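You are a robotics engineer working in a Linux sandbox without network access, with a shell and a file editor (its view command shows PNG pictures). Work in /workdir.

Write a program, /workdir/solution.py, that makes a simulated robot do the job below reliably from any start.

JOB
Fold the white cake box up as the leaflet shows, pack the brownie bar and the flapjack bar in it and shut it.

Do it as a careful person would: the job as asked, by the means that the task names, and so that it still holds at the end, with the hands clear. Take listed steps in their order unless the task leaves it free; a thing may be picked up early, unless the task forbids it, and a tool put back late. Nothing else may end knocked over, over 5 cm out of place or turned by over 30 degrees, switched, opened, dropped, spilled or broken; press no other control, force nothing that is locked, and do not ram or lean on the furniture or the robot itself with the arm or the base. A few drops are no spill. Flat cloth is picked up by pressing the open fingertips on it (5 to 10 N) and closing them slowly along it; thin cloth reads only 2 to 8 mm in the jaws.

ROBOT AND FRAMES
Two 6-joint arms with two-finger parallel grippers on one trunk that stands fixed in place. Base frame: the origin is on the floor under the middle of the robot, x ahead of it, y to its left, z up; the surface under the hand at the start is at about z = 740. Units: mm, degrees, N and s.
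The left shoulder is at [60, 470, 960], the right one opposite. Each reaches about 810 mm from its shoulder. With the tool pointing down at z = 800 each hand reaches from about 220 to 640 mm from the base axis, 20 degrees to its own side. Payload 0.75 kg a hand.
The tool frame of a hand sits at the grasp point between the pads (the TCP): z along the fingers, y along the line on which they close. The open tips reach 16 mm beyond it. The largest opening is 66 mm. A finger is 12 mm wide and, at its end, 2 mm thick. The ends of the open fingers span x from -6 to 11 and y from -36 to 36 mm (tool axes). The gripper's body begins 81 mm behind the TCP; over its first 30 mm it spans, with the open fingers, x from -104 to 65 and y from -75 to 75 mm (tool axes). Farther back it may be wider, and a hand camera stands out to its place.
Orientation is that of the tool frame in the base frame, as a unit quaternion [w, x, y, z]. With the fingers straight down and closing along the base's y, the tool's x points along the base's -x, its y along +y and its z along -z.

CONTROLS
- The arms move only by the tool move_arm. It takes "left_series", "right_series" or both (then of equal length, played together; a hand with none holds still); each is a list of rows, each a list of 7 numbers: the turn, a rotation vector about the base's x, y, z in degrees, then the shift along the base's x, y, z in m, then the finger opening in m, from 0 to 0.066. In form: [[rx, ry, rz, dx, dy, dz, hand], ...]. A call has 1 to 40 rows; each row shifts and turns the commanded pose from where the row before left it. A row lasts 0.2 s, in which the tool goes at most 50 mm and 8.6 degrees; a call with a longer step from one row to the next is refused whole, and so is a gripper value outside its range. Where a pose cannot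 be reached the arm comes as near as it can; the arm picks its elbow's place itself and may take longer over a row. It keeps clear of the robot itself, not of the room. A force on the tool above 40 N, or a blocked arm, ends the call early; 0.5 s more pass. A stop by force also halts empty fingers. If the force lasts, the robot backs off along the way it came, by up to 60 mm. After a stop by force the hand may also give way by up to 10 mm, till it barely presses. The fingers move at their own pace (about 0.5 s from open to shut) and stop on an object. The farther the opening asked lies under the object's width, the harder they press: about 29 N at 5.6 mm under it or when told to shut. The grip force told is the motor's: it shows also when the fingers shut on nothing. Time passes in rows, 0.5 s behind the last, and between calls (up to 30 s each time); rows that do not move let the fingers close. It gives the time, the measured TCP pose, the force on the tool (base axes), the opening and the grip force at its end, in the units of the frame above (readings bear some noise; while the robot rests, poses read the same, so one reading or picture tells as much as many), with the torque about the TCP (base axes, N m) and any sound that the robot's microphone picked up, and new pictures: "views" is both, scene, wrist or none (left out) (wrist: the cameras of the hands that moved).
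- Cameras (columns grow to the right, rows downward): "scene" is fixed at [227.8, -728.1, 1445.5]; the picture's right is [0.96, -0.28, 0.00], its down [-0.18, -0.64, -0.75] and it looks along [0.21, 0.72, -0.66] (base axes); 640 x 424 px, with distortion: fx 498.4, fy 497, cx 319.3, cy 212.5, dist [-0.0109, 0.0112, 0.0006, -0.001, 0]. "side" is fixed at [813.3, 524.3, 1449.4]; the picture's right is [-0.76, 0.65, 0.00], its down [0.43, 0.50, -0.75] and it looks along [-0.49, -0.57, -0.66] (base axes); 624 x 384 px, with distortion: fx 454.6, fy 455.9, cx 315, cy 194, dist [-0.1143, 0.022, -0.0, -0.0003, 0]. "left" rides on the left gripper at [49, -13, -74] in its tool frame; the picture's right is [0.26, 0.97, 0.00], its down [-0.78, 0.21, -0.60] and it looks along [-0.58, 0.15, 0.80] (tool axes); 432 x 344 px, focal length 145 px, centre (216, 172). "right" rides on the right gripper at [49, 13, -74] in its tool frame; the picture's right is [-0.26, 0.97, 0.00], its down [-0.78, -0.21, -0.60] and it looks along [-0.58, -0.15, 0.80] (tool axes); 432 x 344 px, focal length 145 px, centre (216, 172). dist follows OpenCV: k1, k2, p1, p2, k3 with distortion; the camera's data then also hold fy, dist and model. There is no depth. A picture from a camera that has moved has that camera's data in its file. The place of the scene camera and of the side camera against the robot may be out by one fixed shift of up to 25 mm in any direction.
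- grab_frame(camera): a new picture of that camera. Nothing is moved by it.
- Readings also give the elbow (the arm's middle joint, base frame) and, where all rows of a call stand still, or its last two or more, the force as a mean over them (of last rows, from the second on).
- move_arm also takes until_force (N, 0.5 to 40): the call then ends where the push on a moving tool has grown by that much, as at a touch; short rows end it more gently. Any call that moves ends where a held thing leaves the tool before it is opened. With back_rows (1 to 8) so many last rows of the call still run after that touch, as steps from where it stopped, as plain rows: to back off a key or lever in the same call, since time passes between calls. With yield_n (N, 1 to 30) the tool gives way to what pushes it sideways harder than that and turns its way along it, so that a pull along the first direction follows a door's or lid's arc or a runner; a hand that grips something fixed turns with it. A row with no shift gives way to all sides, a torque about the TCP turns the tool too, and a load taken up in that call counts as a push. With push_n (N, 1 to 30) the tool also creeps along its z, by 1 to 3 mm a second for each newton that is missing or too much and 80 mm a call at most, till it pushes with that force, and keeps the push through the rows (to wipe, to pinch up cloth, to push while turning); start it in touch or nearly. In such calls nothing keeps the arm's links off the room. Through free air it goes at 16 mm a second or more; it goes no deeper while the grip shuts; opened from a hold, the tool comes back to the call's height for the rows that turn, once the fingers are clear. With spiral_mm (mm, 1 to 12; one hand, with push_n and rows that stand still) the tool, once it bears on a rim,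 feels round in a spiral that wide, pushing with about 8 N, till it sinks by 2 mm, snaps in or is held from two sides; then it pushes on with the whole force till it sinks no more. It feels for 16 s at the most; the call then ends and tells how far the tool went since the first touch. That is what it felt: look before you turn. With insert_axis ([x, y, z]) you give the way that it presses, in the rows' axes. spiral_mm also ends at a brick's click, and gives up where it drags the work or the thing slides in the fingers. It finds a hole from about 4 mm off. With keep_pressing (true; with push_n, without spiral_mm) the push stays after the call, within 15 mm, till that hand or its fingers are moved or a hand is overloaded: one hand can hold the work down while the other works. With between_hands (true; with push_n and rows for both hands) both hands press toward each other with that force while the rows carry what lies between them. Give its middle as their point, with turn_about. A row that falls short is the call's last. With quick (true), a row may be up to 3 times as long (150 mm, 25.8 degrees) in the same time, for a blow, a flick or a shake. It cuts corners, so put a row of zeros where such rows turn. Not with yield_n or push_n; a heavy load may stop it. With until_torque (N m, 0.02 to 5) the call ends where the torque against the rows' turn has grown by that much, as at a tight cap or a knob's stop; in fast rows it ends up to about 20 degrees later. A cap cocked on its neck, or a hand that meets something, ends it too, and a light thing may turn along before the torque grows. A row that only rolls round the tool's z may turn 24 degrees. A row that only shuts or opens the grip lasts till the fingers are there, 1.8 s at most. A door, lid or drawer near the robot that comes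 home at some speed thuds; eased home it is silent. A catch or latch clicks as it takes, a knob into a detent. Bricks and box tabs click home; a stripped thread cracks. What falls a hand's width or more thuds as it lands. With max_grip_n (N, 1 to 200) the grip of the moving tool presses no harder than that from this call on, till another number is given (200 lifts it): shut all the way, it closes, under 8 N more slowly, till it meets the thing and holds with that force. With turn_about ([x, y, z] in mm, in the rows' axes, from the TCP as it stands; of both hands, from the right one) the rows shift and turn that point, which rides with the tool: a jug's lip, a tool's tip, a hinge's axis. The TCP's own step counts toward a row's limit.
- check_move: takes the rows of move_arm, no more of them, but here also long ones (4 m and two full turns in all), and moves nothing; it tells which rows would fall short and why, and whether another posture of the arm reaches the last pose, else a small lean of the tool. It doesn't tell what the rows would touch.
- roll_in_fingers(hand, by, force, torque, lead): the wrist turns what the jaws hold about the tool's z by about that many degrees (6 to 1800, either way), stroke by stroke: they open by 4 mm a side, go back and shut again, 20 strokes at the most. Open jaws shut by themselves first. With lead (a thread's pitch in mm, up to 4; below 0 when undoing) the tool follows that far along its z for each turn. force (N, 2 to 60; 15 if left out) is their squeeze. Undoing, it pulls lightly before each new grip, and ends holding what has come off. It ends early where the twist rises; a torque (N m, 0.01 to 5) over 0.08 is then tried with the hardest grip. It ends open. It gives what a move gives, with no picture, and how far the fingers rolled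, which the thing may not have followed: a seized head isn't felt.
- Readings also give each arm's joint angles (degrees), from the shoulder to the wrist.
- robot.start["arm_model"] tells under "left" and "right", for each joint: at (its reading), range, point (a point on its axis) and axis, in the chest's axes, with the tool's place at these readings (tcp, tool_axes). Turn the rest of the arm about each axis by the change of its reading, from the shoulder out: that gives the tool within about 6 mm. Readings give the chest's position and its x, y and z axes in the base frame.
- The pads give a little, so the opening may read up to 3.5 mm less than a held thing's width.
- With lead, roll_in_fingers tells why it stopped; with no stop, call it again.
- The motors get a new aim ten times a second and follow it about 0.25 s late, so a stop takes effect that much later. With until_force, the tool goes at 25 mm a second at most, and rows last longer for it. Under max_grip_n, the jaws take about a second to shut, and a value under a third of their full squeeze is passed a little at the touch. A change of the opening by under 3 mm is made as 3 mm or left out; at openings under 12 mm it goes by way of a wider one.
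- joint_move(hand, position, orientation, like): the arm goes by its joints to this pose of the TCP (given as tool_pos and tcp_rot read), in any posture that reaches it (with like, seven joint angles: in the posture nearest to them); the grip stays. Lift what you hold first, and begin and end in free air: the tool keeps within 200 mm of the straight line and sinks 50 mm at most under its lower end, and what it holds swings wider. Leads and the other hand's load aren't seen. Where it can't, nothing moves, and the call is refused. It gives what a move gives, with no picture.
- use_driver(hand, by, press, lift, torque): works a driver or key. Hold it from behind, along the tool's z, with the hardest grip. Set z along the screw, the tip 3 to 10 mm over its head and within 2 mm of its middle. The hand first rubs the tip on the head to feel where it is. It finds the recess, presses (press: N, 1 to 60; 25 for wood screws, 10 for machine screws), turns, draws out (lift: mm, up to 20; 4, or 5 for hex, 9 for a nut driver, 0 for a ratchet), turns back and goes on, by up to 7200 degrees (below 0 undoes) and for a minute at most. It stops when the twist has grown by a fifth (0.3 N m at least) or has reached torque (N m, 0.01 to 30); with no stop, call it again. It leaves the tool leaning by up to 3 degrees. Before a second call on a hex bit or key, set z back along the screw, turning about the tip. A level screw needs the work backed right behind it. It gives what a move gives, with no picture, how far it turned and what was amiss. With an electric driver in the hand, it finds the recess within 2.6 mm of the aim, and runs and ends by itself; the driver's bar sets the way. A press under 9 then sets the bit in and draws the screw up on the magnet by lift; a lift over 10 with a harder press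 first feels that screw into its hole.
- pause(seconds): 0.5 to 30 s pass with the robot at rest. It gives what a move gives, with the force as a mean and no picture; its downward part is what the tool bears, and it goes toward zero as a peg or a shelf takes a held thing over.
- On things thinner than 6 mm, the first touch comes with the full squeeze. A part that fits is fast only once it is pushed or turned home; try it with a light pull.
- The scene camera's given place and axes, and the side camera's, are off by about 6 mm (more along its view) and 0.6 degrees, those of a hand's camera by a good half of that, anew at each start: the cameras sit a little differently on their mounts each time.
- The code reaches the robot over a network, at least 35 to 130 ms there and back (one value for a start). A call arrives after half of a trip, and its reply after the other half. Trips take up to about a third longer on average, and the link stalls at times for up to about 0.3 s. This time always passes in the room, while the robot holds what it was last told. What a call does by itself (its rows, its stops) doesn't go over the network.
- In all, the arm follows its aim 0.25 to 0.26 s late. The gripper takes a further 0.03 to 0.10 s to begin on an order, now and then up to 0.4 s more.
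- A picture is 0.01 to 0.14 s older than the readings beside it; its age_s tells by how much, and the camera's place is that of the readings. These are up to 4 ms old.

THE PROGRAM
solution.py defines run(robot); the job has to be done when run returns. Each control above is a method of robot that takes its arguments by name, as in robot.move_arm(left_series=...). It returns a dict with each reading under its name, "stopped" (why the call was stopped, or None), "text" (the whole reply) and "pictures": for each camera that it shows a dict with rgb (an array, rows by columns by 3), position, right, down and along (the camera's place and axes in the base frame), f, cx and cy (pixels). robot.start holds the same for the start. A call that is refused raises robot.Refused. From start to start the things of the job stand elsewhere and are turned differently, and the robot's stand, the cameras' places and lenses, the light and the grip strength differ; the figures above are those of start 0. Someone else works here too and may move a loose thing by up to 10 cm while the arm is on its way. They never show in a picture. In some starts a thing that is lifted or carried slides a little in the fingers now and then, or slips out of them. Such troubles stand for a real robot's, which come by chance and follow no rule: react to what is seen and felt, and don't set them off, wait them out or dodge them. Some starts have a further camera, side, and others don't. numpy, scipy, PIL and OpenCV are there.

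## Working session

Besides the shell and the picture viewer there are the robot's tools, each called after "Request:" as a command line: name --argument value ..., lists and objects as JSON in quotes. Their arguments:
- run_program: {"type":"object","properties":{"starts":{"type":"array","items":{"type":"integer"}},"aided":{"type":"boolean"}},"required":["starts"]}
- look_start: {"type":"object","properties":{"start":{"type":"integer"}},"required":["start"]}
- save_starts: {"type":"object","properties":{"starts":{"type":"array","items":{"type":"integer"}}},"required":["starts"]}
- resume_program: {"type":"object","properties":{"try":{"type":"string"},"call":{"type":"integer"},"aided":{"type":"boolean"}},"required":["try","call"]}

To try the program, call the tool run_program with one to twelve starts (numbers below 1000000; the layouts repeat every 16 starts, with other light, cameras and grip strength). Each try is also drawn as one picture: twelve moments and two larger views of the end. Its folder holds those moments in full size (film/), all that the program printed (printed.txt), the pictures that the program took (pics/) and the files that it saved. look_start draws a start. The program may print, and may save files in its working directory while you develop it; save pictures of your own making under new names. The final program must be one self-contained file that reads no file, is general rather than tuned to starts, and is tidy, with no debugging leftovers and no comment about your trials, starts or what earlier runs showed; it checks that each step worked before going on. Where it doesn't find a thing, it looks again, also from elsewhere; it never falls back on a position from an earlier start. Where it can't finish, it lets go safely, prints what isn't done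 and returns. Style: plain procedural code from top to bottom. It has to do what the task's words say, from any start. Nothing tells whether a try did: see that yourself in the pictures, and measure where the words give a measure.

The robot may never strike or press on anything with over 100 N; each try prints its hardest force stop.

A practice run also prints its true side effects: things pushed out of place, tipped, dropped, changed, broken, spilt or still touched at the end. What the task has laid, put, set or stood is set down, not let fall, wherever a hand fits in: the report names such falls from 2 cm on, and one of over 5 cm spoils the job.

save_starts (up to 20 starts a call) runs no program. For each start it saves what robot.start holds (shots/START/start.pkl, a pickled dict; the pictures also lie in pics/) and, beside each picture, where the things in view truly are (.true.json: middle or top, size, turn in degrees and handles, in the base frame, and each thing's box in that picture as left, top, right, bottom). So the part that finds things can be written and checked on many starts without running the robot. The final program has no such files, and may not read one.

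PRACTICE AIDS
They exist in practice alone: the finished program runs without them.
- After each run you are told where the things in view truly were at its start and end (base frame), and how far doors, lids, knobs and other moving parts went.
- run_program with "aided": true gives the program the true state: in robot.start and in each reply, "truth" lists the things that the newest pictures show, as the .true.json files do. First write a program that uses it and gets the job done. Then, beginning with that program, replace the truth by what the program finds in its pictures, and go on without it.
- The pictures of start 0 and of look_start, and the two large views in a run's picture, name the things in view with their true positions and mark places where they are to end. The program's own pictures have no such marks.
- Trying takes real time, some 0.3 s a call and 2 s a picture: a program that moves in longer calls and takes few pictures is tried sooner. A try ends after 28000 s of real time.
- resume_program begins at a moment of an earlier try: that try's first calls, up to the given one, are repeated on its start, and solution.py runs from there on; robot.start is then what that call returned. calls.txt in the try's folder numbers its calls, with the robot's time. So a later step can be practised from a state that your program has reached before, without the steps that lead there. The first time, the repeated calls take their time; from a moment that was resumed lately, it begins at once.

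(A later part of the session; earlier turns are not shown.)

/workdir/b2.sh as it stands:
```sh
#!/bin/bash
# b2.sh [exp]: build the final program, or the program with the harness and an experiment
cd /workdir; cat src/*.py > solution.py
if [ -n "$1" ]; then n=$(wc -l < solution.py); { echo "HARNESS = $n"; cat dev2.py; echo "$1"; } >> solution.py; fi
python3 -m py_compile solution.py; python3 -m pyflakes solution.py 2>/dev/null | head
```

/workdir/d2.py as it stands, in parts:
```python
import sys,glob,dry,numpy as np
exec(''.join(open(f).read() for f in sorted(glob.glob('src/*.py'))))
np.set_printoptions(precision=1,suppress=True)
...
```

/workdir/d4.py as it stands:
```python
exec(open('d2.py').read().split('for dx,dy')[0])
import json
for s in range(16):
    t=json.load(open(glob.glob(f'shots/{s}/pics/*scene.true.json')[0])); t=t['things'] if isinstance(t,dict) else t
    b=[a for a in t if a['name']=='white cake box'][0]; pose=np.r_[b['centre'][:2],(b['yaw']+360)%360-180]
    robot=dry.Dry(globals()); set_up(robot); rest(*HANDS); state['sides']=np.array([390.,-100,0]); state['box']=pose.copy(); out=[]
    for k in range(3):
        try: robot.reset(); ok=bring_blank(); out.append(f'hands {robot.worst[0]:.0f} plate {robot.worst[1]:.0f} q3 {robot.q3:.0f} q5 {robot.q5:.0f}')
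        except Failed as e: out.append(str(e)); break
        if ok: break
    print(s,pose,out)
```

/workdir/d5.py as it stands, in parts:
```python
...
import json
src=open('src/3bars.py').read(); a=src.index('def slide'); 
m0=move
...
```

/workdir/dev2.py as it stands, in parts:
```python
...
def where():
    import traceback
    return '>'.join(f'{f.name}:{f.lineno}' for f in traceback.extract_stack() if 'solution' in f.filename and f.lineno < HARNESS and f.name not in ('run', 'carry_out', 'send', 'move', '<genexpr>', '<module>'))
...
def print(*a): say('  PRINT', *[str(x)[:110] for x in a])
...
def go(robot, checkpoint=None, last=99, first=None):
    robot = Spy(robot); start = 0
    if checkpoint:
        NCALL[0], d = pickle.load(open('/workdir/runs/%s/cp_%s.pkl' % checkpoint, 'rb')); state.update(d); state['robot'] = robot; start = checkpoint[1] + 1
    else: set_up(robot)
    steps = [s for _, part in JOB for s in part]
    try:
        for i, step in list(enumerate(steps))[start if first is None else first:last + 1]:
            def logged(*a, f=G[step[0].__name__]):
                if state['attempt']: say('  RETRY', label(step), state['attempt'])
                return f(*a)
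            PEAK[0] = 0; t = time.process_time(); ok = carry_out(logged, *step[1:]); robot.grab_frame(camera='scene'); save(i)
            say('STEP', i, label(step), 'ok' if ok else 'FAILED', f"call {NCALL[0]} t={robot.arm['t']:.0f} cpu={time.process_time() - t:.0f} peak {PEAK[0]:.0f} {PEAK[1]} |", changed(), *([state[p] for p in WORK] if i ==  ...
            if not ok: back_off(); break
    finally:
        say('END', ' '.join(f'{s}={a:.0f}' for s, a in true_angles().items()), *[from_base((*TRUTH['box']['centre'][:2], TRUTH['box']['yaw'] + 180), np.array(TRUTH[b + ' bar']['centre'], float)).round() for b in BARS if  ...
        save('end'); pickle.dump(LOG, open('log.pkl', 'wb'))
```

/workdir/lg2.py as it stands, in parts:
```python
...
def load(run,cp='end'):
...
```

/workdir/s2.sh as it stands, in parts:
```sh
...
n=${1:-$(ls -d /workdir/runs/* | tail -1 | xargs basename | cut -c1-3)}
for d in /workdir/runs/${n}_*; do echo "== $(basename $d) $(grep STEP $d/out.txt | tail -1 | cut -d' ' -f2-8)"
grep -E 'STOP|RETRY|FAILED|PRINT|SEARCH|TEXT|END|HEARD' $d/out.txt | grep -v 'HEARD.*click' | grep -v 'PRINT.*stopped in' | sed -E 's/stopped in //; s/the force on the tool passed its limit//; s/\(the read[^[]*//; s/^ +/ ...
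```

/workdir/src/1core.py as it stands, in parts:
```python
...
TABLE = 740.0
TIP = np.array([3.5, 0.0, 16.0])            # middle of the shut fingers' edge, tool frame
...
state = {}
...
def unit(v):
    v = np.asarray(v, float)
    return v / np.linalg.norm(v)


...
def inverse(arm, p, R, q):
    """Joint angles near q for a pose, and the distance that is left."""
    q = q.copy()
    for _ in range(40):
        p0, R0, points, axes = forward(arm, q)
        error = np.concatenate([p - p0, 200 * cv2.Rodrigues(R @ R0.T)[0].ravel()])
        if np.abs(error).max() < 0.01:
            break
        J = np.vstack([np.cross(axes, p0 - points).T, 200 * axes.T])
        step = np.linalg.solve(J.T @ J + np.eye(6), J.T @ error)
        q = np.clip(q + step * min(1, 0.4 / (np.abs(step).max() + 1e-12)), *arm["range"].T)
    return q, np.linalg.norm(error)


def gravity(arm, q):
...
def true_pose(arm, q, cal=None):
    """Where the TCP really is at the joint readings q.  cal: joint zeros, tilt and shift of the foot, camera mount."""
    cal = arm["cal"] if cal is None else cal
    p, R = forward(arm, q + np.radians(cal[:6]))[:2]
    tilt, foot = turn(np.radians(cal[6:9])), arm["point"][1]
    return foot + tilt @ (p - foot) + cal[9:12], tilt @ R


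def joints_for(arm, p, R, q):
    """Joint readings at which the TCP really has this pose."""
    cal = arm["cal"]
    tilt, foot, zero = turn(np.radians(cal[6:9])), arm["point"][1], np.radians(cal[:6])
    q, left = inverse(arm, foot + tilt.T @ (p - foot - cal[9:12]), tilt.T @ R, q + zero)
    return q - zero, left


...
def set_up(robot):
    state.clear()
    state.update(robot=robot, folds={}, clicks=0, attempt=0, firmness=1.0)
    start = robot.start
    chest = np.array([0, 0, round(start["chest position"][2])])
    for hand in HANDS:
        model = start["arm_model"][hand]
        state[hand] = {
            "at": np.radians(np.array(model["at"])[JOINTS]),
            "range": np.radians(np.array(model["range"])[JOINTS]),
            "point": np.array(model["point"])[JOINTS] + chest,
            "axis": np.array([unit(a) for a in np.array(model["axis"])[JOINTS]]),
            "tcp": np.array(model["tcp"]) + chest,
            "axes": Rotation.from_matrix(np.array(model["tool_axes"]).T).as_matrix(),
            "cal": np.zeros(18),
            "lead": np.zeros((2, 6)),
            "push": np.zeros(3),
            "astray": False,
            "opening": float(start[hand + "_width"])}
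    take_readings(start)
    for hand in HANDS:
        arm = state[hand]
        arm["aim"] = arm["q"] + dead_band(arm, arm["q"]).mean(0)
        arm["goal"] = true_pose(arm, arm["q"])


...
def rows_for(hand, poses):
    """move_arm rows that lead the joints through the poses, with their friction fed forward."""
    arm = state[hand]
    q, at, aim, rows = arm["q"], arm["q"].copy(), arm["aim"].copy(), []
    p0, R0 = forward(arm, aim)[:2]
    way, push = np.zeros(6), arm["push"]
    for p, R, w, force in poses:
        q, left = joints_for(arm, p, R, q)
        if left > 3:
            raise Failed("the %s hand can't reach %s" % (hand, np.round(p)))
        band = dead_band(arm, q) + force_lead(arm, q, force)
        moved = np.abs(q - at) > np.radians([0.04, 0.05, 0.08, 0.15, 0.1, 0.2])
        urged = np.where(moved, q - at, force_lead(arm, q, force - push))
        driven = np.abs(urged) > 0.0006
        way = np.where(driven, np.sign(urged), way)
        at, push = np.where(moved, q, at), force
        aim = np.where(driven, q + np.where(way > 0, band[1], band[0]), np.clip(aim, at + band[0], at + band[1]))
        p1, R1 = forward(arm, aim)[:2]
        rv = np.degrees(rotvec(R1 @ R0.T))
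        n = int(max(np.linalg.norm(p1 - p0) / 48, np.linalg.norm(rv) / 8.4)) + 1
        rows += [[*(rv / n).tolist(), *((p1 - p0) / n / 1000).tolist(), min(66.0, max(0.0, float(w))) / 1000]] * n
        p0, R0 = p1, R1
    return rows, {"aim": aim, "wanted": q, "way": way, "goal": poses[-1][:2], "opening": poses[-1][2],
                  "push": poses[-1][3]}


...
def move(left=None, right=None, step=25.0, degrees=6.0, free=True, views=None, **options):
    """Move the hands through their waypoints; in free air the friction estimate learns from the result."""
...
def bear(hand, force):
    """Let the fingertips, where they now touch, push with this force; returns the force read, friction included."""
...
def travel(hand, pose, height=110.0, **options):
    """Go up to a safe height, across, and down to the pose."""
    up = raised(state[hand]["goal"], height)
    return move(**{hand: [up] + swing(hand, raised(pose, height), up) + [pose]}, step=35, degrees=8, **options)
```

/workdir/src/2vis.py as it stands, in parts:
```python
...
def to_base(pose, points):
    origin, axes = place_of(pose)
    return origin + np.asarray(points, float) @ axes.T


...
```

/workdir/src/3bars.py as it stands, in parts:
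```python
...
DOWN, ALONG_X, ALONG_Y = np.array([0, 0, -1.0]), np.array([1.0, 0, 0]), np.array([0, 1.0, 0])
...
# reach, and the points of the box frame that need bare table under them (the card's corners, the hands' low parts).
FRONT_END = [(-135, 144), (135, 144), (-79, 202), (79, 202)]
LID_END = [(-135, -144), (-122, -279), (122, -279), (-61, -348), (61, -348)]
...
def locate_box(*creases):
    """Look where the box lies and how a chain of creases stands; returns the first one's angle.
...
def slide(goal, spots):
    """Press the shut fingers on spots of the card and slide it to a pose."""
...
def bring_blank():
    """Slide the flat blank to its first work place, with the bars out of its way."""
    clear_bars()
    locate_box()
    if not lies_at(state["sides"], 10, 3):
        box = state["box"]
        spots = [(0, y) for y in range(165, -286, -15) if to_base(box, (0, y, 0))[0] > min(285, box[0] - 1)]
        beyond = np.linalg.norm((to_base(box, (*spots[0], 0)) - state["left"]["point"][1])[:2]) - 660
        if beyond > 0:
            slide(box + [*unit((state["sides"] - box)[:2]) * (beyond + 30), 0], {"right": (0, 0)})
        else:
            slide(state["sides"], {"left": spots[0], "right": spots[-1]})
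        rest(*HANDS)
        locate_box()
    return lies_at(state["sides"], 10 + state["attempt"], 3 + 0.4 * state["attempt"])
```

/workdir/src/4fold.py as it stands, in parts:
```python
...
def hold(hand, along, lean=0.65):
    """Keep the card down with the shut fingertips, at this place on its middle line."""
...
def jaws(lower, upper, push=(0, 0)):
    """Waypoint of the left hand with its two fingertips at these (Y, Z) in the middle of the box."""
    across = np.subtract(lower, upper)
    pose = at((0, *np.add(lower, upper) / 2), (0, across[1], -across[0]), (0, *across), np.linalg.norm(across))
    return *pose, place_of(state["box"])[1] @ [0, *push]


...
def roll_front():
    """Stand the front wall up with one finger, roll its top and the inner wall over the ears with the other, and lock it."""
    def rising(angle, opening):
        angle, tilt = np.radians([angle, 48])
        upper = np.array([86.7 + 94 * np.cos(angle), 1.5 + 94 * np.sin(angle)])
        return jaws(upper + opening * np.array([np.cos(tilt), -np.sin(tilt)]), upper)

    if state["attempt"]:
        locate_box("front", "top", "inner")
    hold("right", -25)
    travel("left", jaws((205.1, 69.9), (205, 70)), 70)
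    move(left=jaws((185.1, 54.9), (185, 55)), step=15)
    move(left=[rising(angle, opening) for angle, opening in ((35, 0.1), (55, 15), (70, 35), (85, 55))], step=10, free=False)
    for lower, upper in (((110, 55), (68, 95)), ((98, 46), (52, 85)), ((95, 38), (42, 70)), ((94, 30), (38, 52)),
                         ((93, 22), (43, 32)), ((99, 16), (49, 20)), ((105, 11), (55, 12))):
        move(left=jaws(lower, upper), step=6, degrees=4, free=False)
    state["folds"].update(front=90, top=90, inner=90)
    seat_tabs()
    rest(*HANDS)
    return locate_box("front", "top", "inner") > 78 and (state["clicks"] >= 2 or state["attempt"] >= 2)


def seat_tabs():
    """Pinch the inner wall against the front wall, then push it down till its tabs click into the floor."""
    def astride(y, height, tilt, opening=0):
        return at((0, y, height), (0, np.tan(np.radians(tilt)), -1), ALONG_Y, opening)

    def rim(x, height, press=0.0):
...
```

```bash
cd /workdir; grep -E 'located.*(FW|WT)' runs/06[568]_*/out.txt | cut -c1-200 | sed 's/runs\///; s/\/out.txt//' | grep WT | cut -c1-190; python3 - <<'E'
import pickle,numpy as np
s=pickle.load(open('shots/0/start.pkl','rb')); print(s['arm_model']['left']['range'])
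E
```

```text
065_start1:  #270 located [393.8 -26.9   1.6] dbox [-3.8 -2.1 -0.6] bare 0.000 FW 48/46 | FW=46 WT=2 IW=14
065_start1:  #297 located [394.2 -27.1   1.3] dbox [-3.2 -1.9 -0.3] bare 0.000 FW 87/90 WT 89/90 IW 90/89 | RFE=90 FW=90 WT=90 IW=89
065_start12:  #316 located [386.6 -27.7  -1.3] dbox [ 2.4 -0.3  0.3] bare 0.000 FW 90/90 WT 90/90 IW 90/89 | RFE=90 FW=90 WT=90 IW=89
065_start12:  #503 located [391.8 101.9  -0.5] dbox [ 2.2 -2.9 -0.5] bare 0.000 BW 40/0 LID 8/8 | WT=88 IW=91 LID=8
065_start7:  #313 located [393.2 -29.    1.5] dbox [-2.2  1.   0.5] bare 0.000 FW 54/90 WT 60/90 IW 90/90 | RFE=90 FW=90 WT=90 IW=90
065_start7:  #316 located [393.3 -29.    1.5] dbox [-2.3  1.   0.5] bare 0.000 FW 54/90 WT 60/90 IW 90/90 | 
065_start7:  #342 located [393.6 -29.6   1.3] dbox [-2.6  0.6 -0.3] bare 0.000 FW 54/90 WT 90/90 IW 90/90 | 
065_start7:  #345 located [393.4 -29.6   1.4] dbox [-2.4  0.6 -0.4] bare 0.000 FW 54/90 WT 60/90 IW 90/90 | 
065_start7:  #371 located [394.2 -30.5   1.1] dbox [-2.2  1.5 -0.1] bare 0.000 FW 54/90 WT 60/90 IW 90/89 | 
065_start7:  #374 located [394.2 -30.5   1.1] dbox [-2.2  1.5 -0.1] bare 0.000 FW 54/90 WT 60/90 IW 90/89 | 
065_start7:  #400 located [395.3 -31.3   0.7] dbox [-3.3  1.3  0.3] bare 0.000 FW 54/90 WT 90/90 IW 90/89 | 
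065_start7:  #403 located [395.4 -31.3   0.7] dbox [-3.4  1.3  0.3] bare 0.000 FW 54/90 WT 90/90 IW 90/89 | 
065_start7:  #429 located [395.7 -32.6   0.4] dbox [-2.7  0.6 -0.4] bare 0.000 FW 60/90 WT 90/90 IW 90/90 | 
065_start7:  #432 located [395.7 -32.6   0.4] dbox [-2.7  0.6 -0.4] bare 0.000 FW 54/90 WT 90/90 IW 90/90 | 
065_start7:  #458 located [395.9 -33.    0.2] dbox [-1.9  1.  -0.2] bare 0.000 FW 54/90 WT 90/90 IW 90/89 | 
065_start7:  #461 located [396.  -33.    0.2] dbox [-2.   1.  -0.2] bare 0.000 FW 54/90 WT 60/90 IW 90/89 | 
065_start7:  #487 located [397.  -33.8  -0.2] dbox [-3.   0.8  0.2] bare 0.000 FW 54/90 WT 60/90 IW 90/90 | 
065_start9:  #311 located [390.7 -31.2   0.1] dbox [ 8.3 -3.8 -0.1] bare 0.000 FW 85/90 WT 87/90 IW 90/89 | RFE=90 FW=90 WT=90 IW=89
065_start9:  #520 located [387.2 102.9  -0.4] dbox [ 9.8 -4.9  0.4] bare 0.008 BW 51/0 LID -1/7 | WT=88 IW=91 LID=7
066_start11:  #308 located [389.9 -33.3  -1.1] dbox [3.1 2.3 0.1] bare 0.000 FW 85/90 WT 86/89 IW 90/90 | FW=90 WT=89 IW=90
066_start11:  #498 located [390.6  98.7  -0.8] dbox [ 1.4 -2.7  0.8] bare 0.021 BW 34/1 LID 15/7 | WT=88 IW=92 LID=7
066_start11:  #571 located [390.4  97.1  -1.2] dbox [3.6 0.9 0.2] bare 0.010 BW 86/41 LID 92/92 | RBE=90 WT=92 IW=87 LID=92 LF=87
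066_start14:  #316 located [391.5 -28.7  -1.4] dbox [1.5 2.7 0.4] bare 0.000 FW 85/90 WT 84/81 IW 89/98 | RFE=90 LFE=90 RBE=81 LBE=84 FW=90 WT=81 IW=98
066_start14:  #351 located [391.9 -30.4  -1.8] dbox [ 1.1  3.4 -0.2] bare 0.003 FW 85/90 WT 84/90 IW 89/89 | WT=90 IW=89
066_start19:  #311 located [388.8 -30.5   0.1] dbox [ 5.2 -2.5 -0.1] bare 0.000 FW 86/90 WT 85/90 IW 89/89 | RFE=90 FW=90 WT=90 IW=89
066_start19:  #512 located [391.3  96.   -2. ] dbox [ 5.7 -3.  -0. ] bare 0.035 BW 48/-0 LID 1/9 | WT=88 IW=91 LID=9
066_start19:  #585 located [390.6 100.6  -2. ] dbox [ 6.4 -3.6 -0. ] bare 0.013 BW 88/42 LID 90/93 | RBE=90 WT=92 IW=88 LID=93 LF=85
066_start20:  #321 located [388.3 -27.3  -2.5] dbox [ 4.7 -2.7 -0.5] bare 0.000 FW 45/45 | FW=45 WT=4 IW=13
066_start20:  #350 located [387.5 -28.6  -2.8] dbox [ 4.5 -2.4 -0.2] bare 0.000 FW 85/90 WT 86/90 IW 90/89 | FW=90 WT=90 IW=89
066_start20:  #546 located [386.8  97.7  -0.9] dbox [ 6.2 -3.7 -0.1] bare 0.004 BW 46/0 LID 4/9 | WT=88 IW=92 LID=9
066_start21:  #265 located [394.2 -34.9   1. ] dbox [-9.2 -1.1 -0. ] bare 0.010 FW 48/47 | FW=47 WT=2 IW=13
066_start21:  #294 located [394.6 -36.2   0.4] dbox [-8.6  0.2 -0.4] bare 0.000 FW 87/90 WT 86/89 IW 90/90 | RFE=90 FW=90 WT=89 IW=90
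066_start21:  #483 located [390.4  96.6   0.3] dbox [-7.4  0.4 -0.3] bare 0.000 BW 45/0 LID 2/8 | WT=87 IW=92 LID=8
066_start21:  #555 located [391.1  99.   -0.5] dbox [-8.1  0.   0.5] bare 0.010 BW 87/41 LID 91/92 | RBE=90 WT=90 IW=89 LID=92 LF=88
066_start31:  #285 located [390.8 -23.9   1.3] dbox [-3.8 -3.1 -0.3] bare 0.000 FW 47/46 | FW=46 WT=4 IW=12
066_start31:  #314 located [391.9 -24.9   0.7] dbox [-3.9 -2.1  0.3] bare 0.000 FW 85/90 WT 85/90 IW 90/89 | FW=90 WT=90 IW=89
066_start31:  #490 located [389.8 101.7  -0. ] dbox [-2.8 -3.7  0. ] bare 0.037 BW 48/-0 LID -0/8 | WT=89 IW=90 LID=8
066_start31:  #593 located [390.8 104.2  -0.3] dbox [-2.8 -2.2  0.3] bare 0.007 BW 90/41 LID 89/92 | WT=93 IW=86 LID=92 LF=88
066_start7:  #285 located [390.2 -30.3   1.3] dbox [-3.2  1.3 -0.3] bare 0.000 FW 48/46 | FW=46 WT=2 IW=15
066_start7:  #314 located [390.2 -30.7   1. ] dbox [-2.2  1.7 -0. ] bare 0.000 FW 85/90 WT 82/90 IW 89/89 | RFE=90 LFE=90 FW=90 WT=90 IW=89
066_start7:  #491 located [394.2  97.1  -0.4] dbox [-2.2  0.9  0.4] bare 0.019 BW 48/0 LID 1/9 | WT=88 IW=91 LID=9
066_start7:  #571 located [395.3 101.   -0.5] dbox [-3.3 -0.   0.5] bare 0.016 BW 89/88 LID 89/92 | RBE=90 WT=92 IW=87 BW=88 LID=92 LF=88
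066_start8:  #391 located [394.6 -25.3   0.7] dbox [-0.6 -0.7 -0.7] bare 0.000 FW 85/90 WT 85/90 IW 89/90 | RFE=90 LFE=90 FW=90 WT=90 IW=90
066_start8:  #578 located [397.2 100.5  -1. ] dbox [ 1.8 -1.5 -1. ] bare 0.008 BW 41/0 LID 11/9 | WT=88 IW=92 LID=9
066_start8:  #657 located [398.4 104.1  -1.1] dbox [ 0.6 -1.1  0.1] bare 0.003 BW 89/42 LID 89/92 | WT=89 LID=92 LF=86
068_start14:  #303 located [391.4 -26.6  -1.1] dbox [0.6 2.6 0.1] bare 0.000 FW 48/46 | FW=46 WT=2 IW=12
068_start14:  #332 located [390.5 -27.7  -1.3] dbox [1.5 3.7 0.3] bare 0.000 FW 85/90 WT 83/90 IW 89/89 | RFE=90 FW=90 WT=90 IW=89
068_start14:  #520 located [390.1  94.3  -0.3] dbox [0.9 2.7 0.3] bare 0.011 BW 44/0 LID 4/7 | WT=88 IW=91 LID=7
068_start14:  #595 located [391.8  95.7  -1.1] dbox [0.2 3.3 1.1] bare 0.007 BW 89/41 LID 89/92 | WT=93 IW=86 LID=92 LF=88
068_start16:  #299 located [387.7 -32.5   0.7] dbox [4.3 0.5 0.3] bare 0.004 FW 84/90 WT 83/91 IW 89/89 | RFE=90 FW=90 WT=91 IW=89
068_start16:  #489 located [395.9  97.4  -0.2] dbox [ 6.1  3.6 -0.8] bare 0.000 BW 46/0 LID 3/8 | WT=88 IW=91 LID=8
068_start16:  #563 located [396.6 102.5  -1. ] dbox [ 5.4 -0.5  1. ] bare 0.017 BW 90/41 LID 88/92 | WT=93 IW=87 LID=92 LF=86
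068_start18:  #324 located [395.  -32.5   2.4] dbox [-4.   4.5  0.6] bare 0.000 FW 85/90 WT 82/90 IW 89/90 | RFE=90 FW=90 WT=90 IW=90
068_start18:  #520 located [391.7  98.4  -1.4] dbox [-4.7  3.6  0.4] bare 0.011 BW 38/0 LID 18/8 | WT=88 IW=92 LID=8
068_start18:  #598 located [392.7  98.8  -1.6] dbox [-6.7  5.2  0.6] bare 0.016 BW 89/88 LID 89/91 | WT=93 IW=86 BW=88 LID=91 LF=88
068_start22:  #367 located [403.6 -47.2  -4.7] dbox [-0.6 -3.8 -0.3] bare 0.000 FW 46/46 | FW=46 WT=3 IW=13
068_start22:  #396 located [413.2 -46.9  -5.7] dbox [-0.2 -3.1 -0.3] bare 0.000 FW 85/82 WT 1/61 IW 61/68 | RBE=81 FW=82 WT=61 IW=68
068_start22:  #422 located [414.1 -48.9  -6. ] dbox [-1.1 -3.1 -1. ] bare 0.000 FW 47/50 WT 54/54 IW 57/56 | LBE=91 FW=50 WT=54 IW=56
068_start22:  #448 located [414.8 -50.3  -6.4] dbox [-0.8 -2.7 -0.6] bare 0.000 FW 46/49 WT 54/54 IW 57/56 | 
068_start22:  #473 located [415.5 -51.6  -6.9] dbox [-0.5 -3.4 -0.1] bare 0.000 FW 47/48 WT 32/54 IW 89/56 | FW=48
068_start22:  #499 located [417.1 -53.   -7.6] dbox [-1.1 -3.  -0.4] bare 0.000 FW 47/48 WT 32/54 IW 89/57 | 
068_start22:  #525 located [418.7 -52.2  -7.9] dbox [-0.7 -3.8 -0.1] bare 0.000 FW 48/49 WT 32/54 IW 89/56 | 
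068_start26:  #347 located [394.6 -35.4  -2.3] dbox [-3.6 -1.6 -0.7] bare 0.003 FW 86/90 WT 84/90 IW 89/89 | RFE=90 FW=90 WT=90 IW=89
068_start26:  #524 located [393.9 100.3   0.3] dbox [-2.9 -2.3 -0.3] bare 0.007 BW 38/-0 LID 12/8 | WT=87 IW=92 LID=8
068_start26:  #600 located [394.4 103.7   0.3] dbox [-2.4 -1.7 -0.3] bare 0.003 BW 88/41 LID 90/93 | WT=93 IW=88 LID=93 LF=86
068_start29:  #320 located [389.9 -27.9  -0.5] dbox [ 0.1  1.9 -0.5] bare 0.000 FW 85/90 WT 86/90 IW 90/89 | RFE=90 FW=90 WT=90 IW=89
068_start29:  #493 located [390.6  93.4  -0.7] dbox [ 0.4  4.6 -0.3] bare 0.003 BW 46/-0 LID 2/8 | WT=88 IW=92 LID=8
068_start29:  #567 located [390.6 101.1  -1.1] dbox [-0.6  0.9  0.1] bare 0.027 BW 86/42 LID 92/93 | WT=93 IW=88 LID=93 LF=85
068_start44:  #319 located [384.7 -32.3  -1.7] dbox [1.3 0.3 0.7] bare 0.000 FW 85/90 WT 86/87 IW 90/92 | LFE=90 FW=90 WT=87 IW=92
068_start44:  #500 located [396.6 102.7  -1. ] dbox [-0.6 -1.7  1. ] bare 0.004 BW 42/-0 LID 12/8 | WT=85 IW=94 LID=8
[[-175.0, 175.0], [-104.0, 70.0], [0.0, 0.0], [2.0, 178.0], [-175.0, 175.0], [-105.0, 126.0], [-175.0, 175.0]]
```

```bash
cd /workdir; cp -r src src_068; python3 - <<'E'
import re
def sub(f, a, b):
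    s = open(f).read(); assert s.count(a) == 1, (f, a, s.count(a)); open(f, 'w').write(s.replace(a, b))
sub('src/1core.py', '''    q = q.copy()
    for _ in range(40):''', '''    q, (low, high) = q.copy(), arm["range"].T
    for _ in range(40):''')
sub('src/1core.py', '''        step = np.linalg.solve(J.T @ J + np.eye(6), J.T @ error)
        q = np.clip(q + step * min(1, 0.4 / (np.abs(step).max() + 1e-12)), *arm["range"].T)
''', '''        step = np.linalg.solve(J.T @ J + np.eye(6), J.T @ error)
        J[:, np.where(step < 0, q <= low, q >= high)] = 0
        step = np.linalg.solve(J.T @ J + np.eye(6), J.T @ error)
        q = np.clip(q + step * min(1, 0.4 / (np.abs(step).max() + 1e-12)), low, high)
''')
sub('src/1core.py', '''            "opening": float(start[hand + "_width"])}
''', '''            "opening": float(start[hand + "_width"])}
        state[hand]["range"][2, 0] = 0.25       # the elbow is never quite stretched
''')
sub('src/1core.py', '''        if left > 3:
''', '''        if left > 3 + 0.4 * max(0, (p + R @ TIP)[2] - TABLE - 20):
''')
sub('src/1core.py', '''folds={}, clicks=0, attempt=0''', '''folds={}, rolled=False, clicks=0, attempt=0''')
sub('src/3bars.py', '''FRONT_END = [(-135, 144), (135, 144), (-79, 202), (79, 202)]''', '''FRONT_END = [(135, 144), (79, 202), (0, 215)]''')
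sub('src/3bars.py', '''        beyond = np.linalg.norm((to_base(box, (*spots[0], 0)) - state["left"]["point"][1])[:2]) - 660
        if beyond > 0:
            slide(box + [*unit((state["sides"] - box)[:2]) * (beyond + 30), 0], {"right": (0, 0)})
        else:
            slide(state["sides"], {"left": spots[0], "right": spots[-1]})
''', '''        way, shoulder = np.linspace(box, state["sides"], 21), state["left"]["point"][1]
        beyond = np.array([np.linalg.norm((to_base(pose, (*spots[0], 0)) - shoulder)[:2]) - 645 for pose in way])
        if beyond[0] > 0:
            slide(box + [*unit((state["sides"] - box)[:2]) * (beyond[0] + 30), 0], {"right": (0, 0)})
        else:
            slide(way[beyond <= 0][-1], {"left": spots[0], "right": spots[-1]})
''')
sub('src/4fold.py', '''        locate_box("front", "top", "inner")
    hold("right", -25)
    travel("left", jaws((205.1, 69.9), (205, 70)), 70)
    move(left=jaws((185.1, 54.9), (185, 55)), step=15)
    move(left=[rising(angle, opening) for angle, opening in ((35, 0.1), (55, 15), (70, 35), (85, 55))], step=10, free=False)
    for lower, upper in (((110, 55), (68, 95)), ((98, 46), (52, 85)), ((95, 38), (42, 70)), ((94, 30), (38, 52)),
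                         ((93, 22), (43, 32)), ((99, 16), (49, 20)), ((105, 11), (55, 12))):
        move(left=jaws(lower, upper), step=6, degrees=4, free=False)
    state["folds"].update(front=90, top=90, inner=90)
    seat_tabs()
''', '''        locate_box("front", "top", "inner")
        state["rolled"] |= state["folds"]["top"] + state["folds"]["inner"] > 70
    hold("right", -25)
    if state["rolled"]:     # the wall now leans out with its top hooked over, so the lower finger has to keep low
        travel("left", jaws((175, 24), (139, 78)), 70)
        path = [((135, 22), (99, 76)), ((118, 24), (82, 78)), ((103, 35), (62, 84)), ((96, 38), (48, 80))]
    else:
        travel("left", jaws((205.1, 69.9), (205, 70)), 70)
        move(left=jaws((185.1, 54.9), (185, 55)), step=15)
        move(left=[rising(35, 0.1), rising(55, 15), rising(70, 35), rising(85, 55)], step=10, free=False)
        path = [((110, 55), (68, 95)), ((98, 46), (52, 85))]
    for lower, upper in path + [((95, 38), (42, 70)), ((94, 30), (38, 52)), ((93, 22), (43, 32)), ((99, 16), (49, 20)),
                                ((105, 11), (55, 12))]:
        move(left=jaws(lower, upper), step=6, degrees=4, free=False)
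    state["folds"].update(front=90, top=90, inner=90)
    state["rolled"] = True
    bear("right", 6 * DOWN)
    seat_tabs()
''')
E
./b2.sh; python3 d4.py 2>&1 | tail -16; python3 d2.py 2>&1 | tail
```

```text
0 [415. -58.  19.] ['hands 353 plate 96 q3 87 q5 21']
1 [371. -75.  26.] ['hands 353 plate 34 q3 90 q5 15']
2 [ 419. -128.   23.] ['hands 307 plate 89 q3 84 q5 25']
3 [361. -89.  17.] ['hands 353 plate 48 q3 93 q5 17']
4 [449. -41. -30.] ['hands 352 plate 51 q3 65 q5 25']
5 [ 409. -111.    5.] ['hands 339 plate 125 q3 91 q5 25']
6 [ 420. -283.  -39.] ['hands 369 plate 138 q3 85 q5 38', 'hands 225 plate 35 q3 50 q5 25']
7 [ 342. -123.   28.] ['hands 273 plate 21 q3 83 q5 22']
8 [ 388. -192.   15.] ['hands 250 plate 80 q3 79 q5 26']
9 [292. -20.  29.] ['hands 190 plate 27 q3 52 q5 23', 'hands 353 plate 98 q3 93 q5 22']
10 [425. -81.  -4.] ['hands 352 plate 125 q3 88 q5 26']
11 [358. -59. -22.] ['hands 247 plate 35 q3 93 q5 26']
12 [ 343. -166.  -20.] ['hands 232 plate 31 q3 74 q5 22']
13 [ 364. -102.  -24.] ['hands 247 plate 36 q3 82 q5 25']
14 [ 395. -107.  -20.] ['hands 345 plate 42 q3 77 q5 22']
15 [448. -91.   2.] ['hands 353 plate 125 q3 84 q5 26']
Traceback (most recent call last):
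  File "/workdir/d2.py", line 22, in <module>
    try: s[0](*s[1:])
         ~~~~^^^^^^^^
  File "<string>", line 1054, in fold_flap
  File "<string>", line 970, in hold
TypeError: unsupported operand type(s) for -: 'int' and 'NoneType'
```

```bash
cd /workdir; sed -i 's/def bear(h,f): state\[h\]\[.push.\]=np.array(f,float)/def bear(h,f): state[h]["push"]=np.array(f,float); return 20/' d2.py; python3 d2.py 2>&1 | tail; ./b2.sh "def run(robot):
    trace('roll_front','seat_tabs')
    go(robot, checkpoint=('068_start22', 15), last=16)"
```

```text
During handling of the above exception, another exception occurred:

Traceback (most recent call last):
  File "/workdir/d2.py", line 23, in <module>
    except Failed as e: out.append(f'{i} {s[0].__name__}: {e}'); rest(*HANDS)
                                                                 ~~~~^^^^^^^^
  File "<string>", line 723, in rest
  File "<string>", line 226, in move
  File "<string>", line 191, in rows_for
Failed: the left hand can't reach [455.  19. 886.]
```

Request:
resume_program --try "068_start22" --call 368 --aided true

```text
start 22: the program crashed; ended at 712 s after 0 calls; force stops 0; side effects: cake box is still touched; picture: runs/070_start22/film.png
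truly, at the start (base frame, mm): white cake box middle [420.0, -283.0, 741.0], turned 141.0 degrees; brownie bar middle [363.0, 2.0, 749.0], turned -87.0 degrees; white cake box inside top [419.0, -285.0, 743.0], turned 141.0 degrees; flapjack bar middle [526.0, -28.0, 749.0], turned 71.0 degrees; white cake box right front ear middle [406.0, -128.0, 741.0], turned to -0.0 degrees (shut 90.0, open 0.0); white cake box back wall middle [349.0, -372.0, 741.0], turned to -0.0 degrees (shut 90.0, open 0.0); white cake box left side middle [504.0, -351.0, 741.0], turned to -0.0 degrees (shut 90.0, open 0.0); white cake box left back ear middle [434.0, -439.0, 741.0], turned to 0.0 degrees (shut 90.0, open 0.0); white cake box right side middle [335.0, -216.0, 741.0], turned to -0.0 degrees (shut 90.0, open 0.0); leaflet middle [505.0, -550.0, 873.0], turned -132.0 degrees; white cake box right back ear middle [265.0, -304.0, 741.0], turned to 0.0 degrees (shut 90.0, open 0.0); white cake box front wall middle [491.0, -195.0, 741.0], turned to -0.0 degrees (shut 90.0, open 0.0); white cake box left front ear middle [574.0, -263.0, 741.0], turned to -0.0 degrees (shut 90.0, open 0.0); white cake box lid middle [281.0, -456.0, 741.0], turned to 0.0 degrees (shut 90.0, open 0.0); white cake box wall top middle [509.0, -172.0, 741.0], turned to -0.0 degrees (shut 90.0, open 0.0); white cake box inner wall middle [528.0, -149.0, 741.0], turned to -0.0 degrees (shut 90.0, open 0.0)
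truly, at the end (base frame, mm): white cake box middle [403.0, -51.0, 741.0], turned 175.0 degrees; brownie bar middle [554.0, 223.0, 749.0], turned -121.0 degrees; white cake box inside top [402.0, -52.0, 743.0], turned 175.0 degrees; flapjack bar middle [622.0, 8.0, 749.0], turned 64.0 degrees; white cake box left back ear middle [448.0, -136.0, 768.0], turned to 94.9 degrees (shut 90.0, open 0.0); white cake box right back ear middle [342.0, -132.0, 768.0], turned to 84.1 degrees (shut 90.0, open 0.0); white cake box back wall middle [392.0, -163.0, 741.0], turned to 0.0 degrees (shut 90.0, open 0.0); white cake box inner wall middle [415.0, 89.0, 808.0], turned to 12.7 degrees (shut 90.0, open 0.0); white cake box right side middle [321.0, -43.0, 768.0], turned to 89.3 degrees (shut 90.0, open 0.0); white cake box left side middle [484.0, -58.0, 768.0], turned to 89.5 degrees (shut 90.0, open 0.0); white cake box wall top middle [414.0, 74.0, 782.0], turned to 3.0 degrees (shut 90.0, open 0.0); white cake box right front ear middle [358.0, 38.0, 768.0], turned to 88.2 degrees (shut 90.0, open 0.0); white cake box left front ear middle [462.0, 28.0, 768.0], turned to 88.6 degrees (shut 90.0, open 0.0); white cake box front wall middle [412.0, 54.0, 761.0], turned to 46.2 degrees (shut 90.0, open 0.0); white cake box lid middle [383.0, -271.0, 741.0], turned to -0.0 degrees (shut 90.0, open 0.0); white cake box right lid wing middle [285.0, -266.0, 742.0], turned to 0.1 degrees (shut 90.0, open 0.0)
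truly, parts that move: white cake box right front ear turns from 90 (shut) to 0 (open) degrees: -0 at the start, -0 to 88.2 on the way, 88.2 at the end; white cake box back wall turns from 90 (shut) to 0 (open) degrees: -0 at the start, -0 to -0 on the way, 0 at the end; white cake box left side turns from 90 (shut) to 0 (open) degrees: -0 at the start, -0 to 89.5 on the way, 89.5 at the end; white cake box left back ear turns from 90 (shut) to 0 (open) degrees: 0 at the start, 0 to 94.9 on the way, 94.9 at the end; white cake box right side turns from 90 (shut) to 0 (open) degrees: -0 at the start, -0 to 89.3 on the way, 89.3 at the end; white cake box right back ear turns from 90 (shut) to 0 (open) degrees: 0 at the start, 0 to 84.1 on the way, 84.1 at the end; white cake box front wall turns from 90 (shut) to 0 (open) degrees: -0 at the start, -0 to 46.2 on the way, 46.2 at the end; white cake box left front ear turns from 90 (shut) to 0 (open) degrees: -0 at the start, -0 to 88.6 on the way, 88.6 at the end
Traceback (most recent call last):
  File "solution.py", line 1512, in run
    go(robot, checkpoint=('068_start22', 15), last=16)
    ~~^^^^^^^^^^^^^^^^^^^^^^^^^^^^^^^^^^^^^^^^^^^^^^^^
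  File "solution.py", line 1504, in go
    PEAK[0] = 0; t = time.process_time(); ok = carry_out(logged, *step[1:]); robot.grab_frame(camera='scene'); save(i)
                                               ~~~~~~~~~^^^^^^^^^^^^^^^^^^^
  File "solution.py", line 1398, in carry_out
    if step(*arguments):
       ~~~~^^^^^^^^^^^^
  File "solution.py", line 1503, in logged
    return f(*a)
  File "solution.py", line 1141, in roll_front
    if state["rolled"]:     # the wall now leans out with its top hooked over, so the lower finger has to keep low
       ~~~~~^^^^^^^^^^
KeyError: 'rolled'
```

```bash
cd /workdir; sed -i "s/state.update(d); state\['robot'\] = robot; start/state.update({'rolled': False, **d}); state['robot'] = robot; [state[h]['range'].__setitem__((2, 0), 0.25) for h in HANDS]; start/" dev2.py
sed -i 's/except Failed as e: out.append(f.{i} {s\[0\].__name__}: {e}.); rest(\*HANDS)/except Failed as e: out.append(f"{i} {s[0].__name__}: {e}"); print(dx,dy,out[-1], np.degrees(state["left"]["q"])); rest(*HANDS)/' d2.py; python3 d2.py 2>&1 | grep -v '^ ' | tail
```

```text
20 -40 13 lift_flap: the left hand can't reach [413.  96. 771.] [44.8 44.9 80.7  2.2 52.8 43.3]
20 -40 14 lift_flap: the left hand can't reach [413.  96. 771.] [44.8 44.9 80.7  2.2 52.8 43.3]
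20 -40 16 roll_front: the left hand can't reach [455.  19. 886.] [ 48.8  67.5  21.8   0.1  90.8 -41.2]
Traceback (most recent call last):
Failed: the left hand can't reach [455.  19. 886.]

During handling of the above exception, another exception occurred:

Traceback (most recent call last):
Failed: the left hand can't reach [455.  19. 886.]
```

```bash
cd /workdir; sed 's#src/\*.py#src_068/*.py#' d2.py > d2o.py; python3 d2o.py 2>&1 | tail -8 | cut -c1-400; cat > d7.py <<'E'
exec(open('d2.py').read().split('for dx,dy')[0])
robot=dry.Dry(globals()); set_up(robot); arm=state['left']
q=np.radians([48.8,67.5,21.8,0.1,90.8,-41.2]); p,R=true_pose(arm,q); print(p,R[:,2])
for dz in range(0,200,10):
    q,left=joints_for(arm,p+[0,0,dz],R,q); print(dz,np.degrees(q),round(left,1))
E
python3 d7.py
```

```text
(0, 0) 4 lift_flap hands 159 plate 12 q3 71 q5 37; 6 fold_flap hands 10 plate 6 q3 72 q5 28
20 -40 13 lift_flap: the left hand can't reach [413.  96. 771.] [44.8 44.9 80.7  2.2 52.8 43.3]
20 -40 14 lift_flap: the left hand can't reach [413.  96. 771.] [44.8 44.9 80.7  2.2 52.8 43.3]
20 -40 16 roll_front: the left hand can't reach [413.  18. 770.] [51.6 58.1 51.5  0.8 69.5 51.2]
(20, -40) 13 lift_flap: the left hand can't reach [413.  96. 771.]; 14 lift_flap: the left hand can't reach [413.  96. 771.]; 16 roll_front: the left hand can't reach [413.  18. 770.]
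(20, 40) 
(-20, -40) 4 lift_flap hands 159 plate -5 q3 71 q5 31; 6 fold_flap hands 10 plate -12 q3 63 q5 29; 9 fold_ear hands 114 plate 1 q3 101 q5 23; 12 fold_ear hands 44 plate 1 q3 58 q5 22; 18 lift_flap hands 380 plate 3 q3 94 q5 33; 22 fold_flap hands 8 plate 0 q3 113 q5 28
(-20, 40) 4 lift_flap hands 159 plate -6 q3 71 q5 40; 6 fold_flap hands 10 plate -12 q3 78 q5 23; 9 fold_ear hands 114 plate 1 q3 88 q5 22; 12 fold_ear hands 44 plate 1 q3 80 q5 22; 18 lift_flap hands 300 plate 3 q3 77 q5 42; 22 fold_flap hands 8 plate 0 q3 98 q5 37
[454.7  18.6 823.8] [-0. -0. -1.]
0 [ 48.8  67.5  21.8   0.1  90.8 -41.2] 0.0
10 [ 48.8  67.9  19.2   0.1  93.1 -41.2] 0.0
20 [ 48.8  69.3  14.3   0.1  96.4 -41.2] 0.1
30 [ 48.8  68.4  14.3   0.1  97.2 -41.2] 1.1
40 [ 48.8  67.4  14.3   0.1  97.9 -41.2] 2.3
50 [ 48.8  66.5  14.3   0.1  98.6 -41.2] 3.5
60 [ 48.8  65.5  14.3   0.1  99.2 -41.2] 4.9
70 [ 48.8  64.6  14.3   0.1  99.9 -41.2] 6.4
80 [ 48.8  63.7  14.3   0.1 100.5 -41.2] 8.0
90 [ 48.8  62.7  14.3   0.1 101.1 -41.2] 9.8
100 [ 48.8  61.8  14.3   0.1 101.6 -41.2] 11.6
110 [ 48.8  60.9  14.3   0.1 102.2 -41.2] 13.6
120 [ 48.8  60.   14.3   0.1 102.7 -41.2] 15.7
130 [ 48.8  59.   14.3   0.1 103.2 -41.2] 17.9
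140 [ 48.8  58.1  14.3   0.1 103.6 -41.2] 20.2
150 [ 48.8  57.2  14.3   0.1 104.1 -41.2] 22.6
160 [ 48.8  56.3  14.3   0.1 104.5 -41.2] 25.1
170 [ 48.8  55.4  14.3   0.1 104.9 -41.2] 27.7
180 [ 48.8  54.5  14.3   0.1 105.2 -41.2] 30.5
190 [ 48.8  53.6  14.3   0.1 105.6 -41.2] 33.3
```

```bash
cd /workdir; cat >> d7.py <<'E'
print()
for step in (20,31,35,62):
    q=np.radians([48.8,67.5,21.8,0.1,90.8,-41.2])
    for dz in range(step,130,step):
        q,left=joints_for(arm,p+[0,0,dz],R,q); print(step,dz,np.degrees(q),round(left,1))
E
python3 d7.py | tail -16
```

```text
20 20 [ 48.8  69.3  14.3   0.1  96.4 -41.2] 0.1
20 40 [ 48.8  67.4  14.3   0.1  97.9 -41.2] 2.3
20 60 [ 48.8  65.5  14.3   0.1  99.2 -41.2] 4.9
20 80 [ 48.8  63.7  14.3   0.1 100.5 -41.2] 8.0
20 100 [ 48.8  61.8  14.3   0.1 101.6 -41.2] 11.6
20 120 [ 48.8  60.   14.3   0.1 102.7 -41.2] 15.7
31 31 [ 48.8  70.   14.3   0.1  95.9 -41.2] 18.1
31 62 [ 48.8  70.   14.3   0.1  95.9 -41.2] 49.1
31 93 [ 48.8  70.   14.3   0.2  96.  -41.2] 80.1
31 124 [ 48.8  70.   14.3   0.2  96.  -41.2] 111.1
35 35 [ 48.8  67.9  14.3   0.1  97.5 -41.2] 1.7
35 70 [ 48.8  64.6  14.3   0.1  99.9 -41.2] 6.4
35 105 [ 48.8  61.4  14.3   0.1 101.9 -41.2] 12.6
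62 62 [ 48.8  65.4  14.3   0.1  99.4 -41.2] 5.2
62 124 [ 48.8  59.6  14.3   0.1 102.9 -41.2] 16.5
```

```bash
cd /workdir; python3 - <<'E'
def sub(f, a, b):
    s = open(f).read(); assert s.count(a) == 1, (f, a, s.count(a)); open(f, 'w').write(s.replace(a, b))
sub('src/1core.py', '''        step = np.linalg.solve(J.T @ J + np.eye(6), J.T @ error)
        J[:, np.where(step < 0, q <= low, q >= high)] = 0
''', '''        J[:, np.where(J.T @ error < 0, q <= low, q >= high)] = 0
''')
E
python3 d7.py | tail -16; python3 d2.py 2>&1 | tail -8 | cut -c1-300; python3 d4.py | cut -c1-150 | sed -n '7p;10p'
```

```text
20 20 [ 48.8  69.3  14.3   0.1  96.4 -41.2] 3.7
20 40 [ 48.8  67.4  14.3   0.1  97.9 -41.2] 2.3
20 60 [ 48.8  65.5  14.3   0.1  99.2 -41.2] 4.9
20 80 [ 48.8  63.7  14.3   0.1 100.5 -41.2] 8.0
20 100 [ 48.8  61.8  14.3   0.1 101.6 -41.2] 11.6
20 120 [ 48.8  60.   14.3   0.1 102.7 -41.2] 15.7
31 31 [ 48.8  70.   14.3   0.1 103.2 -41.2] 2.2
31 62 [ 48.8  70.   14.3   0.1 111.8 -41.2] 10.2
31 93 [ 48.8  70.   14.3   0.1 114.3 -41.2] 16.5
31 124 [ 48.8  69.7  14.3   0.1 116.8 -41.1] 24.3
35 35 [ 48.8  67.9  14.3   0.1  97.5 -41.2] 1.7
35 70 [ 48.8  64.6  14.3   0.1  99.9 -41.2] 6.4
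35 105 [ 48.8  61.4  14.3   0.1 101.9 -41.2] 12.6
62 62 [ 48.8  64.5  14.3   0.1 100.1 -41.2] 88.1
62 124 [ 48.8  59.6  14.3   0.1 102.9 -41.2] 16.5
(0, 0) 4 lift_flap hands 159 plate 12 q3 71 q5 37; 6 fold_flap hands 10 plate 6 q3 72 q5 28
20 -40 13 lift_flap: the left hand can't reach [413.  96. 771.] [44.8 44.9 80.7  2.2 52.8 43.3]
20 -40 14 lift_flap: the left hand can't reach [413.  96. 771.] [44.8 44.9 80.7  2.2 52.8 43.3]
(20, -40) 13 lift_flap: the left hand can't reach [413.  96. 771.]; 14 lift_flap: the left hand can't reach [413.  96. 771.]; 16 roll_front hands 7 plate 116 q3 15 q5 33
(20, 40) 
(-20, -40) 4 lift_flap hands 159 plate -5 q3 71 q5 31; 6 fold_flap hands 10 plate -12 q3 63 q5 29; 9 fold_ear hands 114 plate 1 q3 101 q5 23; 12 fold_ear hands 44 plate 1 q3 58 q5 22; 18 lift_flap hands 380 plate 3 q3 94 q5 33; 22 fold_flap hands 8 plate 0 q3 113 q5 28
(-20, 40) 4 lift_flap hands 159 plate -6 q3 71 q5 40; 6 fold_flap hands 10 plate -12 q3 78 q5 23; 9 fold_ear hands 114 plate 1 q3 88 q5 22; 12 fold_ear hands 44 plate 1 q3 80 q5 22; 18 lift_flap hands 300 plate 3 q3 77 q5 42; 22 fold_flap hands 8 plate 0 q3 98 q5 37
6 [ 420. -283.  -39.] ['hands 369 plate 138 q3 85 q5 38', 'hands 225 plate 35 q3 50 q5 25']
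9 [292. -20.  29.] ['hands 190 plate 27 q3 52 q5 23', 'hands 353 plate 98 q3 93 q5 22']
```

```bash
cd /workdir; python3 - <<'E'
def sub(f, a, b):
    s = open(f).read(); assert s.count(a) == 1, (f, a, s.count(a)); open(f, 'w').write(s.replace(a, b))
sub('src/1core.py', '''        J[:, np.where(J.T @ error < 0, q <= low, q >= high)] = 0
        step = np.linalg.solve(J.T @ J + np.eye(6), J.T @ error)
''', '''        while True:     # joints at the end of their range are left out, one by one
            step = np.linalg.solve(J.T @ J + np.eye(6), J.T @ error)
            blocked = np.abs(step) * np.where(step < 0, q <= low, q >= high)
            if blocked.max() < 1e-9:
                break
            J[:, blocked.argmax()] = 0
''')
E
python3 d7.py | tail -16; python3 d2.py 2>&1 | tail -8 | cut -c1-200 | grep '^(2'; ./b2.sh "def run(robot):
    trace('roll_front','seat_tabs')
    go(robot, checkpoint=('068_start22', 15), last=16)"
```

```text
20 20 [ 48.8  69.3  14.3   0.1  96.4 -41.2] 0.1
20 40 [ 48.8  67.4  14.3   0.1  97.9 -41.2] 2.3
20 60 [ 48.8  65.5  14.3   0.1  99.2 -41.2] 4.9
20 80 [ 48.8  63.7  14.3   0.1 100.5 -41.2] 8.0
20 100 [ 48.8  61.8  14.3   0.1 101.6 -41.2] 11.6
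20 120 [ 48.8  60.   14.3   0.1 102.7 -41.2] 15.7
31 31 [ 48.8  68.3  14.3   0.1  97.3 -41.2] 1.2
31 62 [ 48.8  65.4  14.3   0.1  99.4 -41.2] 5.2
31 93 [ 48.8  62.5  14.3   0.1 101.2 -41.2] 10.3
31 124 [ 48.8  59.6  14.3   0.1 102.9 -41.2] 16.5
35 35 [ 48.8  67.9  14.3   0.1  97.5 -41.2] 1.7
35 70 [ 48.8  64.6  14.3   0.1  99.9 -41.2] 6.4
35 105 [ 48.8  61.4  14.3   0.1 101.9 -41.2] 12.6
62 62 [ 48.8  65.4  14.3   0.1  99.4 -41.2] 5.2
62 124 [ 48.8  59.6  14.3   0.1 102.9 -41.2] 16.5
(20, -40) 13 lift_flap: the left hand can't reach [413.  96. 771.]; 14 lift_flap: the left hand can't reach [413.  96. 771.]; 16 roll_front hands 7 plate 116 q3 15 q5 33
(20, 40) 
```

Request:
resume_program --try "068_start22" --call 368 --aided true

```text
start 22: the program ran to its end; ended at 764 s after 46 calls; force stops 0; side effects: none; picture: runs/071_start22/film.png
truly, at the start (base frame, mm): white cake box middle [420.0, -283.0, 741.0], turned 141.0 degrees; brownie bar middle [363.0, 2.0, 749.0], turned -87.0 degrees; white cake box inside top [419.0, -285.0, 743.0], turned 141.0 degrees; flapjack bar middle [526.0, -28.0, 749.0], turned 71.0 degrees; white cake box right front ear middle [406.0, -128.0, 741.0], turned to -0.0 degrees (shut 90.0, open 0.0); white cake box back wall middle [349.0, -372.0, 741.0], turned to -0.0 degrees (shut 90.0, open 0.0); white cake box left side middle [504.0, -351.0, 741.0], turned to -0.0 degrees (shut 90.0, open 0.0); white cake box left back ear middle [434.0, -439.0, 741.0], turned to 0.0 degrees (shut 90.0, open 0.0); white cake box right side middle [335.0, -216.0, 741.0], turned to -0.0 degrees (shut 90.0, open 0.0); leaflet middle [505.0, -550.0, 873.0], turned -132.0 degrees; white cake box right back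 ear middle [265.0, -304.0, 741.0], turned to 0.0 degrees (shut 90.0, open 0.0); white cake box front wall middle [491.0, -195.0, 741.0], turned to -0.0 degrees (shut 90.0, open 0.0); white cake box left front ear middle [574.0, -263.0, 741.0], turned to -0.0 degrees (shut 90.0, open 0.0); white cake box lid middle [281.0, -456.0, 741.0], turned to 0.0 degrees (shut 90.0, open 0.0); white cake box wall top middle [509.0, -172.0, 741.0], turned to -0.0 degrees (shut 90.0, open 0.0); white cake box inner wall middle [528.0, -149.0, 741.0], turned to -0.0 degrees (shut 90.0, open 0.0)
truly, at the end (base frame, mm): white cake box middle [403.0, -53.0, 742.0], turned 175.0 degrees; brownie bar middle [554.0, 223.0, 749.0], turned -121.0 degrees; white cake box inside top [402.0, -54.0, 743.0], turned 175.0 degrees; flapjack bar middle [622.0, 8.0, 749.0], turned 64.0 degrees; white cake box lid flap middle [373.0, -376.0, 742.0], turned to 0.1 degrees (shut 90.0, open 0.0); white cake box lid middle [383.0, -273.0, 741.0], turned to 0.0 degrees (shut 90.0, open 0.0); white cake box right lid wing middle [285.0, -268.0, 742.0], turned to 0.1 degrees (shut 90.0, open 0.0); white cake box left lid wing middle [480.0, -285.0, 742.0], turned to 0.1 degrees (shut 90.0, open 0.0); white cake box back wall middle [392.0, -166.0, 742.0], turned to -0.0 degrees (shut 90.0, open 0.0); leaflet middle [505.0, -550.0, 873.0], turned -132.0 degrees; white cake box right back ear middle [343.0, -134.0, 768.0], turned to 84.1 degrees (shut 90.0, open 0.0); white cake box left back ear middle [447.0, -138.0, 768.0], turned to 95.1 degrees (shut 90.0, open 0.0); white cake box right side middle [321.0, -45.0, 768.0], turned to 89.9 degrees (shut 90.0, open 0.0); white cake box wall top middle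 [410.0, 30.0, 795.0], turned to 90.0 degrees (shut 90.0, open 0.0); white cake box right front ear middle [358.0, 35.0, 768.0], turned to 89.6 degrees (shut 90.0, open 0.0); white cake box front wall middle [410.0, 34.0, 768.0], turned to 89.5 degrees (shut 90.0, open 0.0)
truly, parts that move: white cake box right front ear turns from 90 (shut) to 0 (open) degrees: -0 at the start, -0 to 90.1 on the way, 89.6 at the end; white cake box back wall turns from 90 (shut) to 0 (open) degrees: -0 at the start, -0 to 0.2 on the way, -0 at the end; white cake box left side turns from 90 (shut) to 0 (open) degrees: -0 at the start, -0 to 90 on the way, 89.9 at the end; white cake box left back ear turns from 90 (shut) to 0 (open) degrees: 0 at the start, 0 to 95.4 on the way, 95.1 at the end; white cake box right side turns from 90 (shut) to 0 (open) degrees: -0 at the start, -0 to 90 on the way, 89.9 at the end; white cake box right back ear turns from 90 (shut) to 0 (open) degrees: 0 at the start, 0 to 84.1 on the way, 84.1 at the end; white cake box front wall turns from 90 (shut) to 0 (open) degrees: -0 at the start, -0 to 90.5 on the way, 89.5 at the end; white cake box left front ear turns from 90 (shut) to 0 (open) degrees: -0 at the start, -0 to 90.1 on the way, 89.6 at the end
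```

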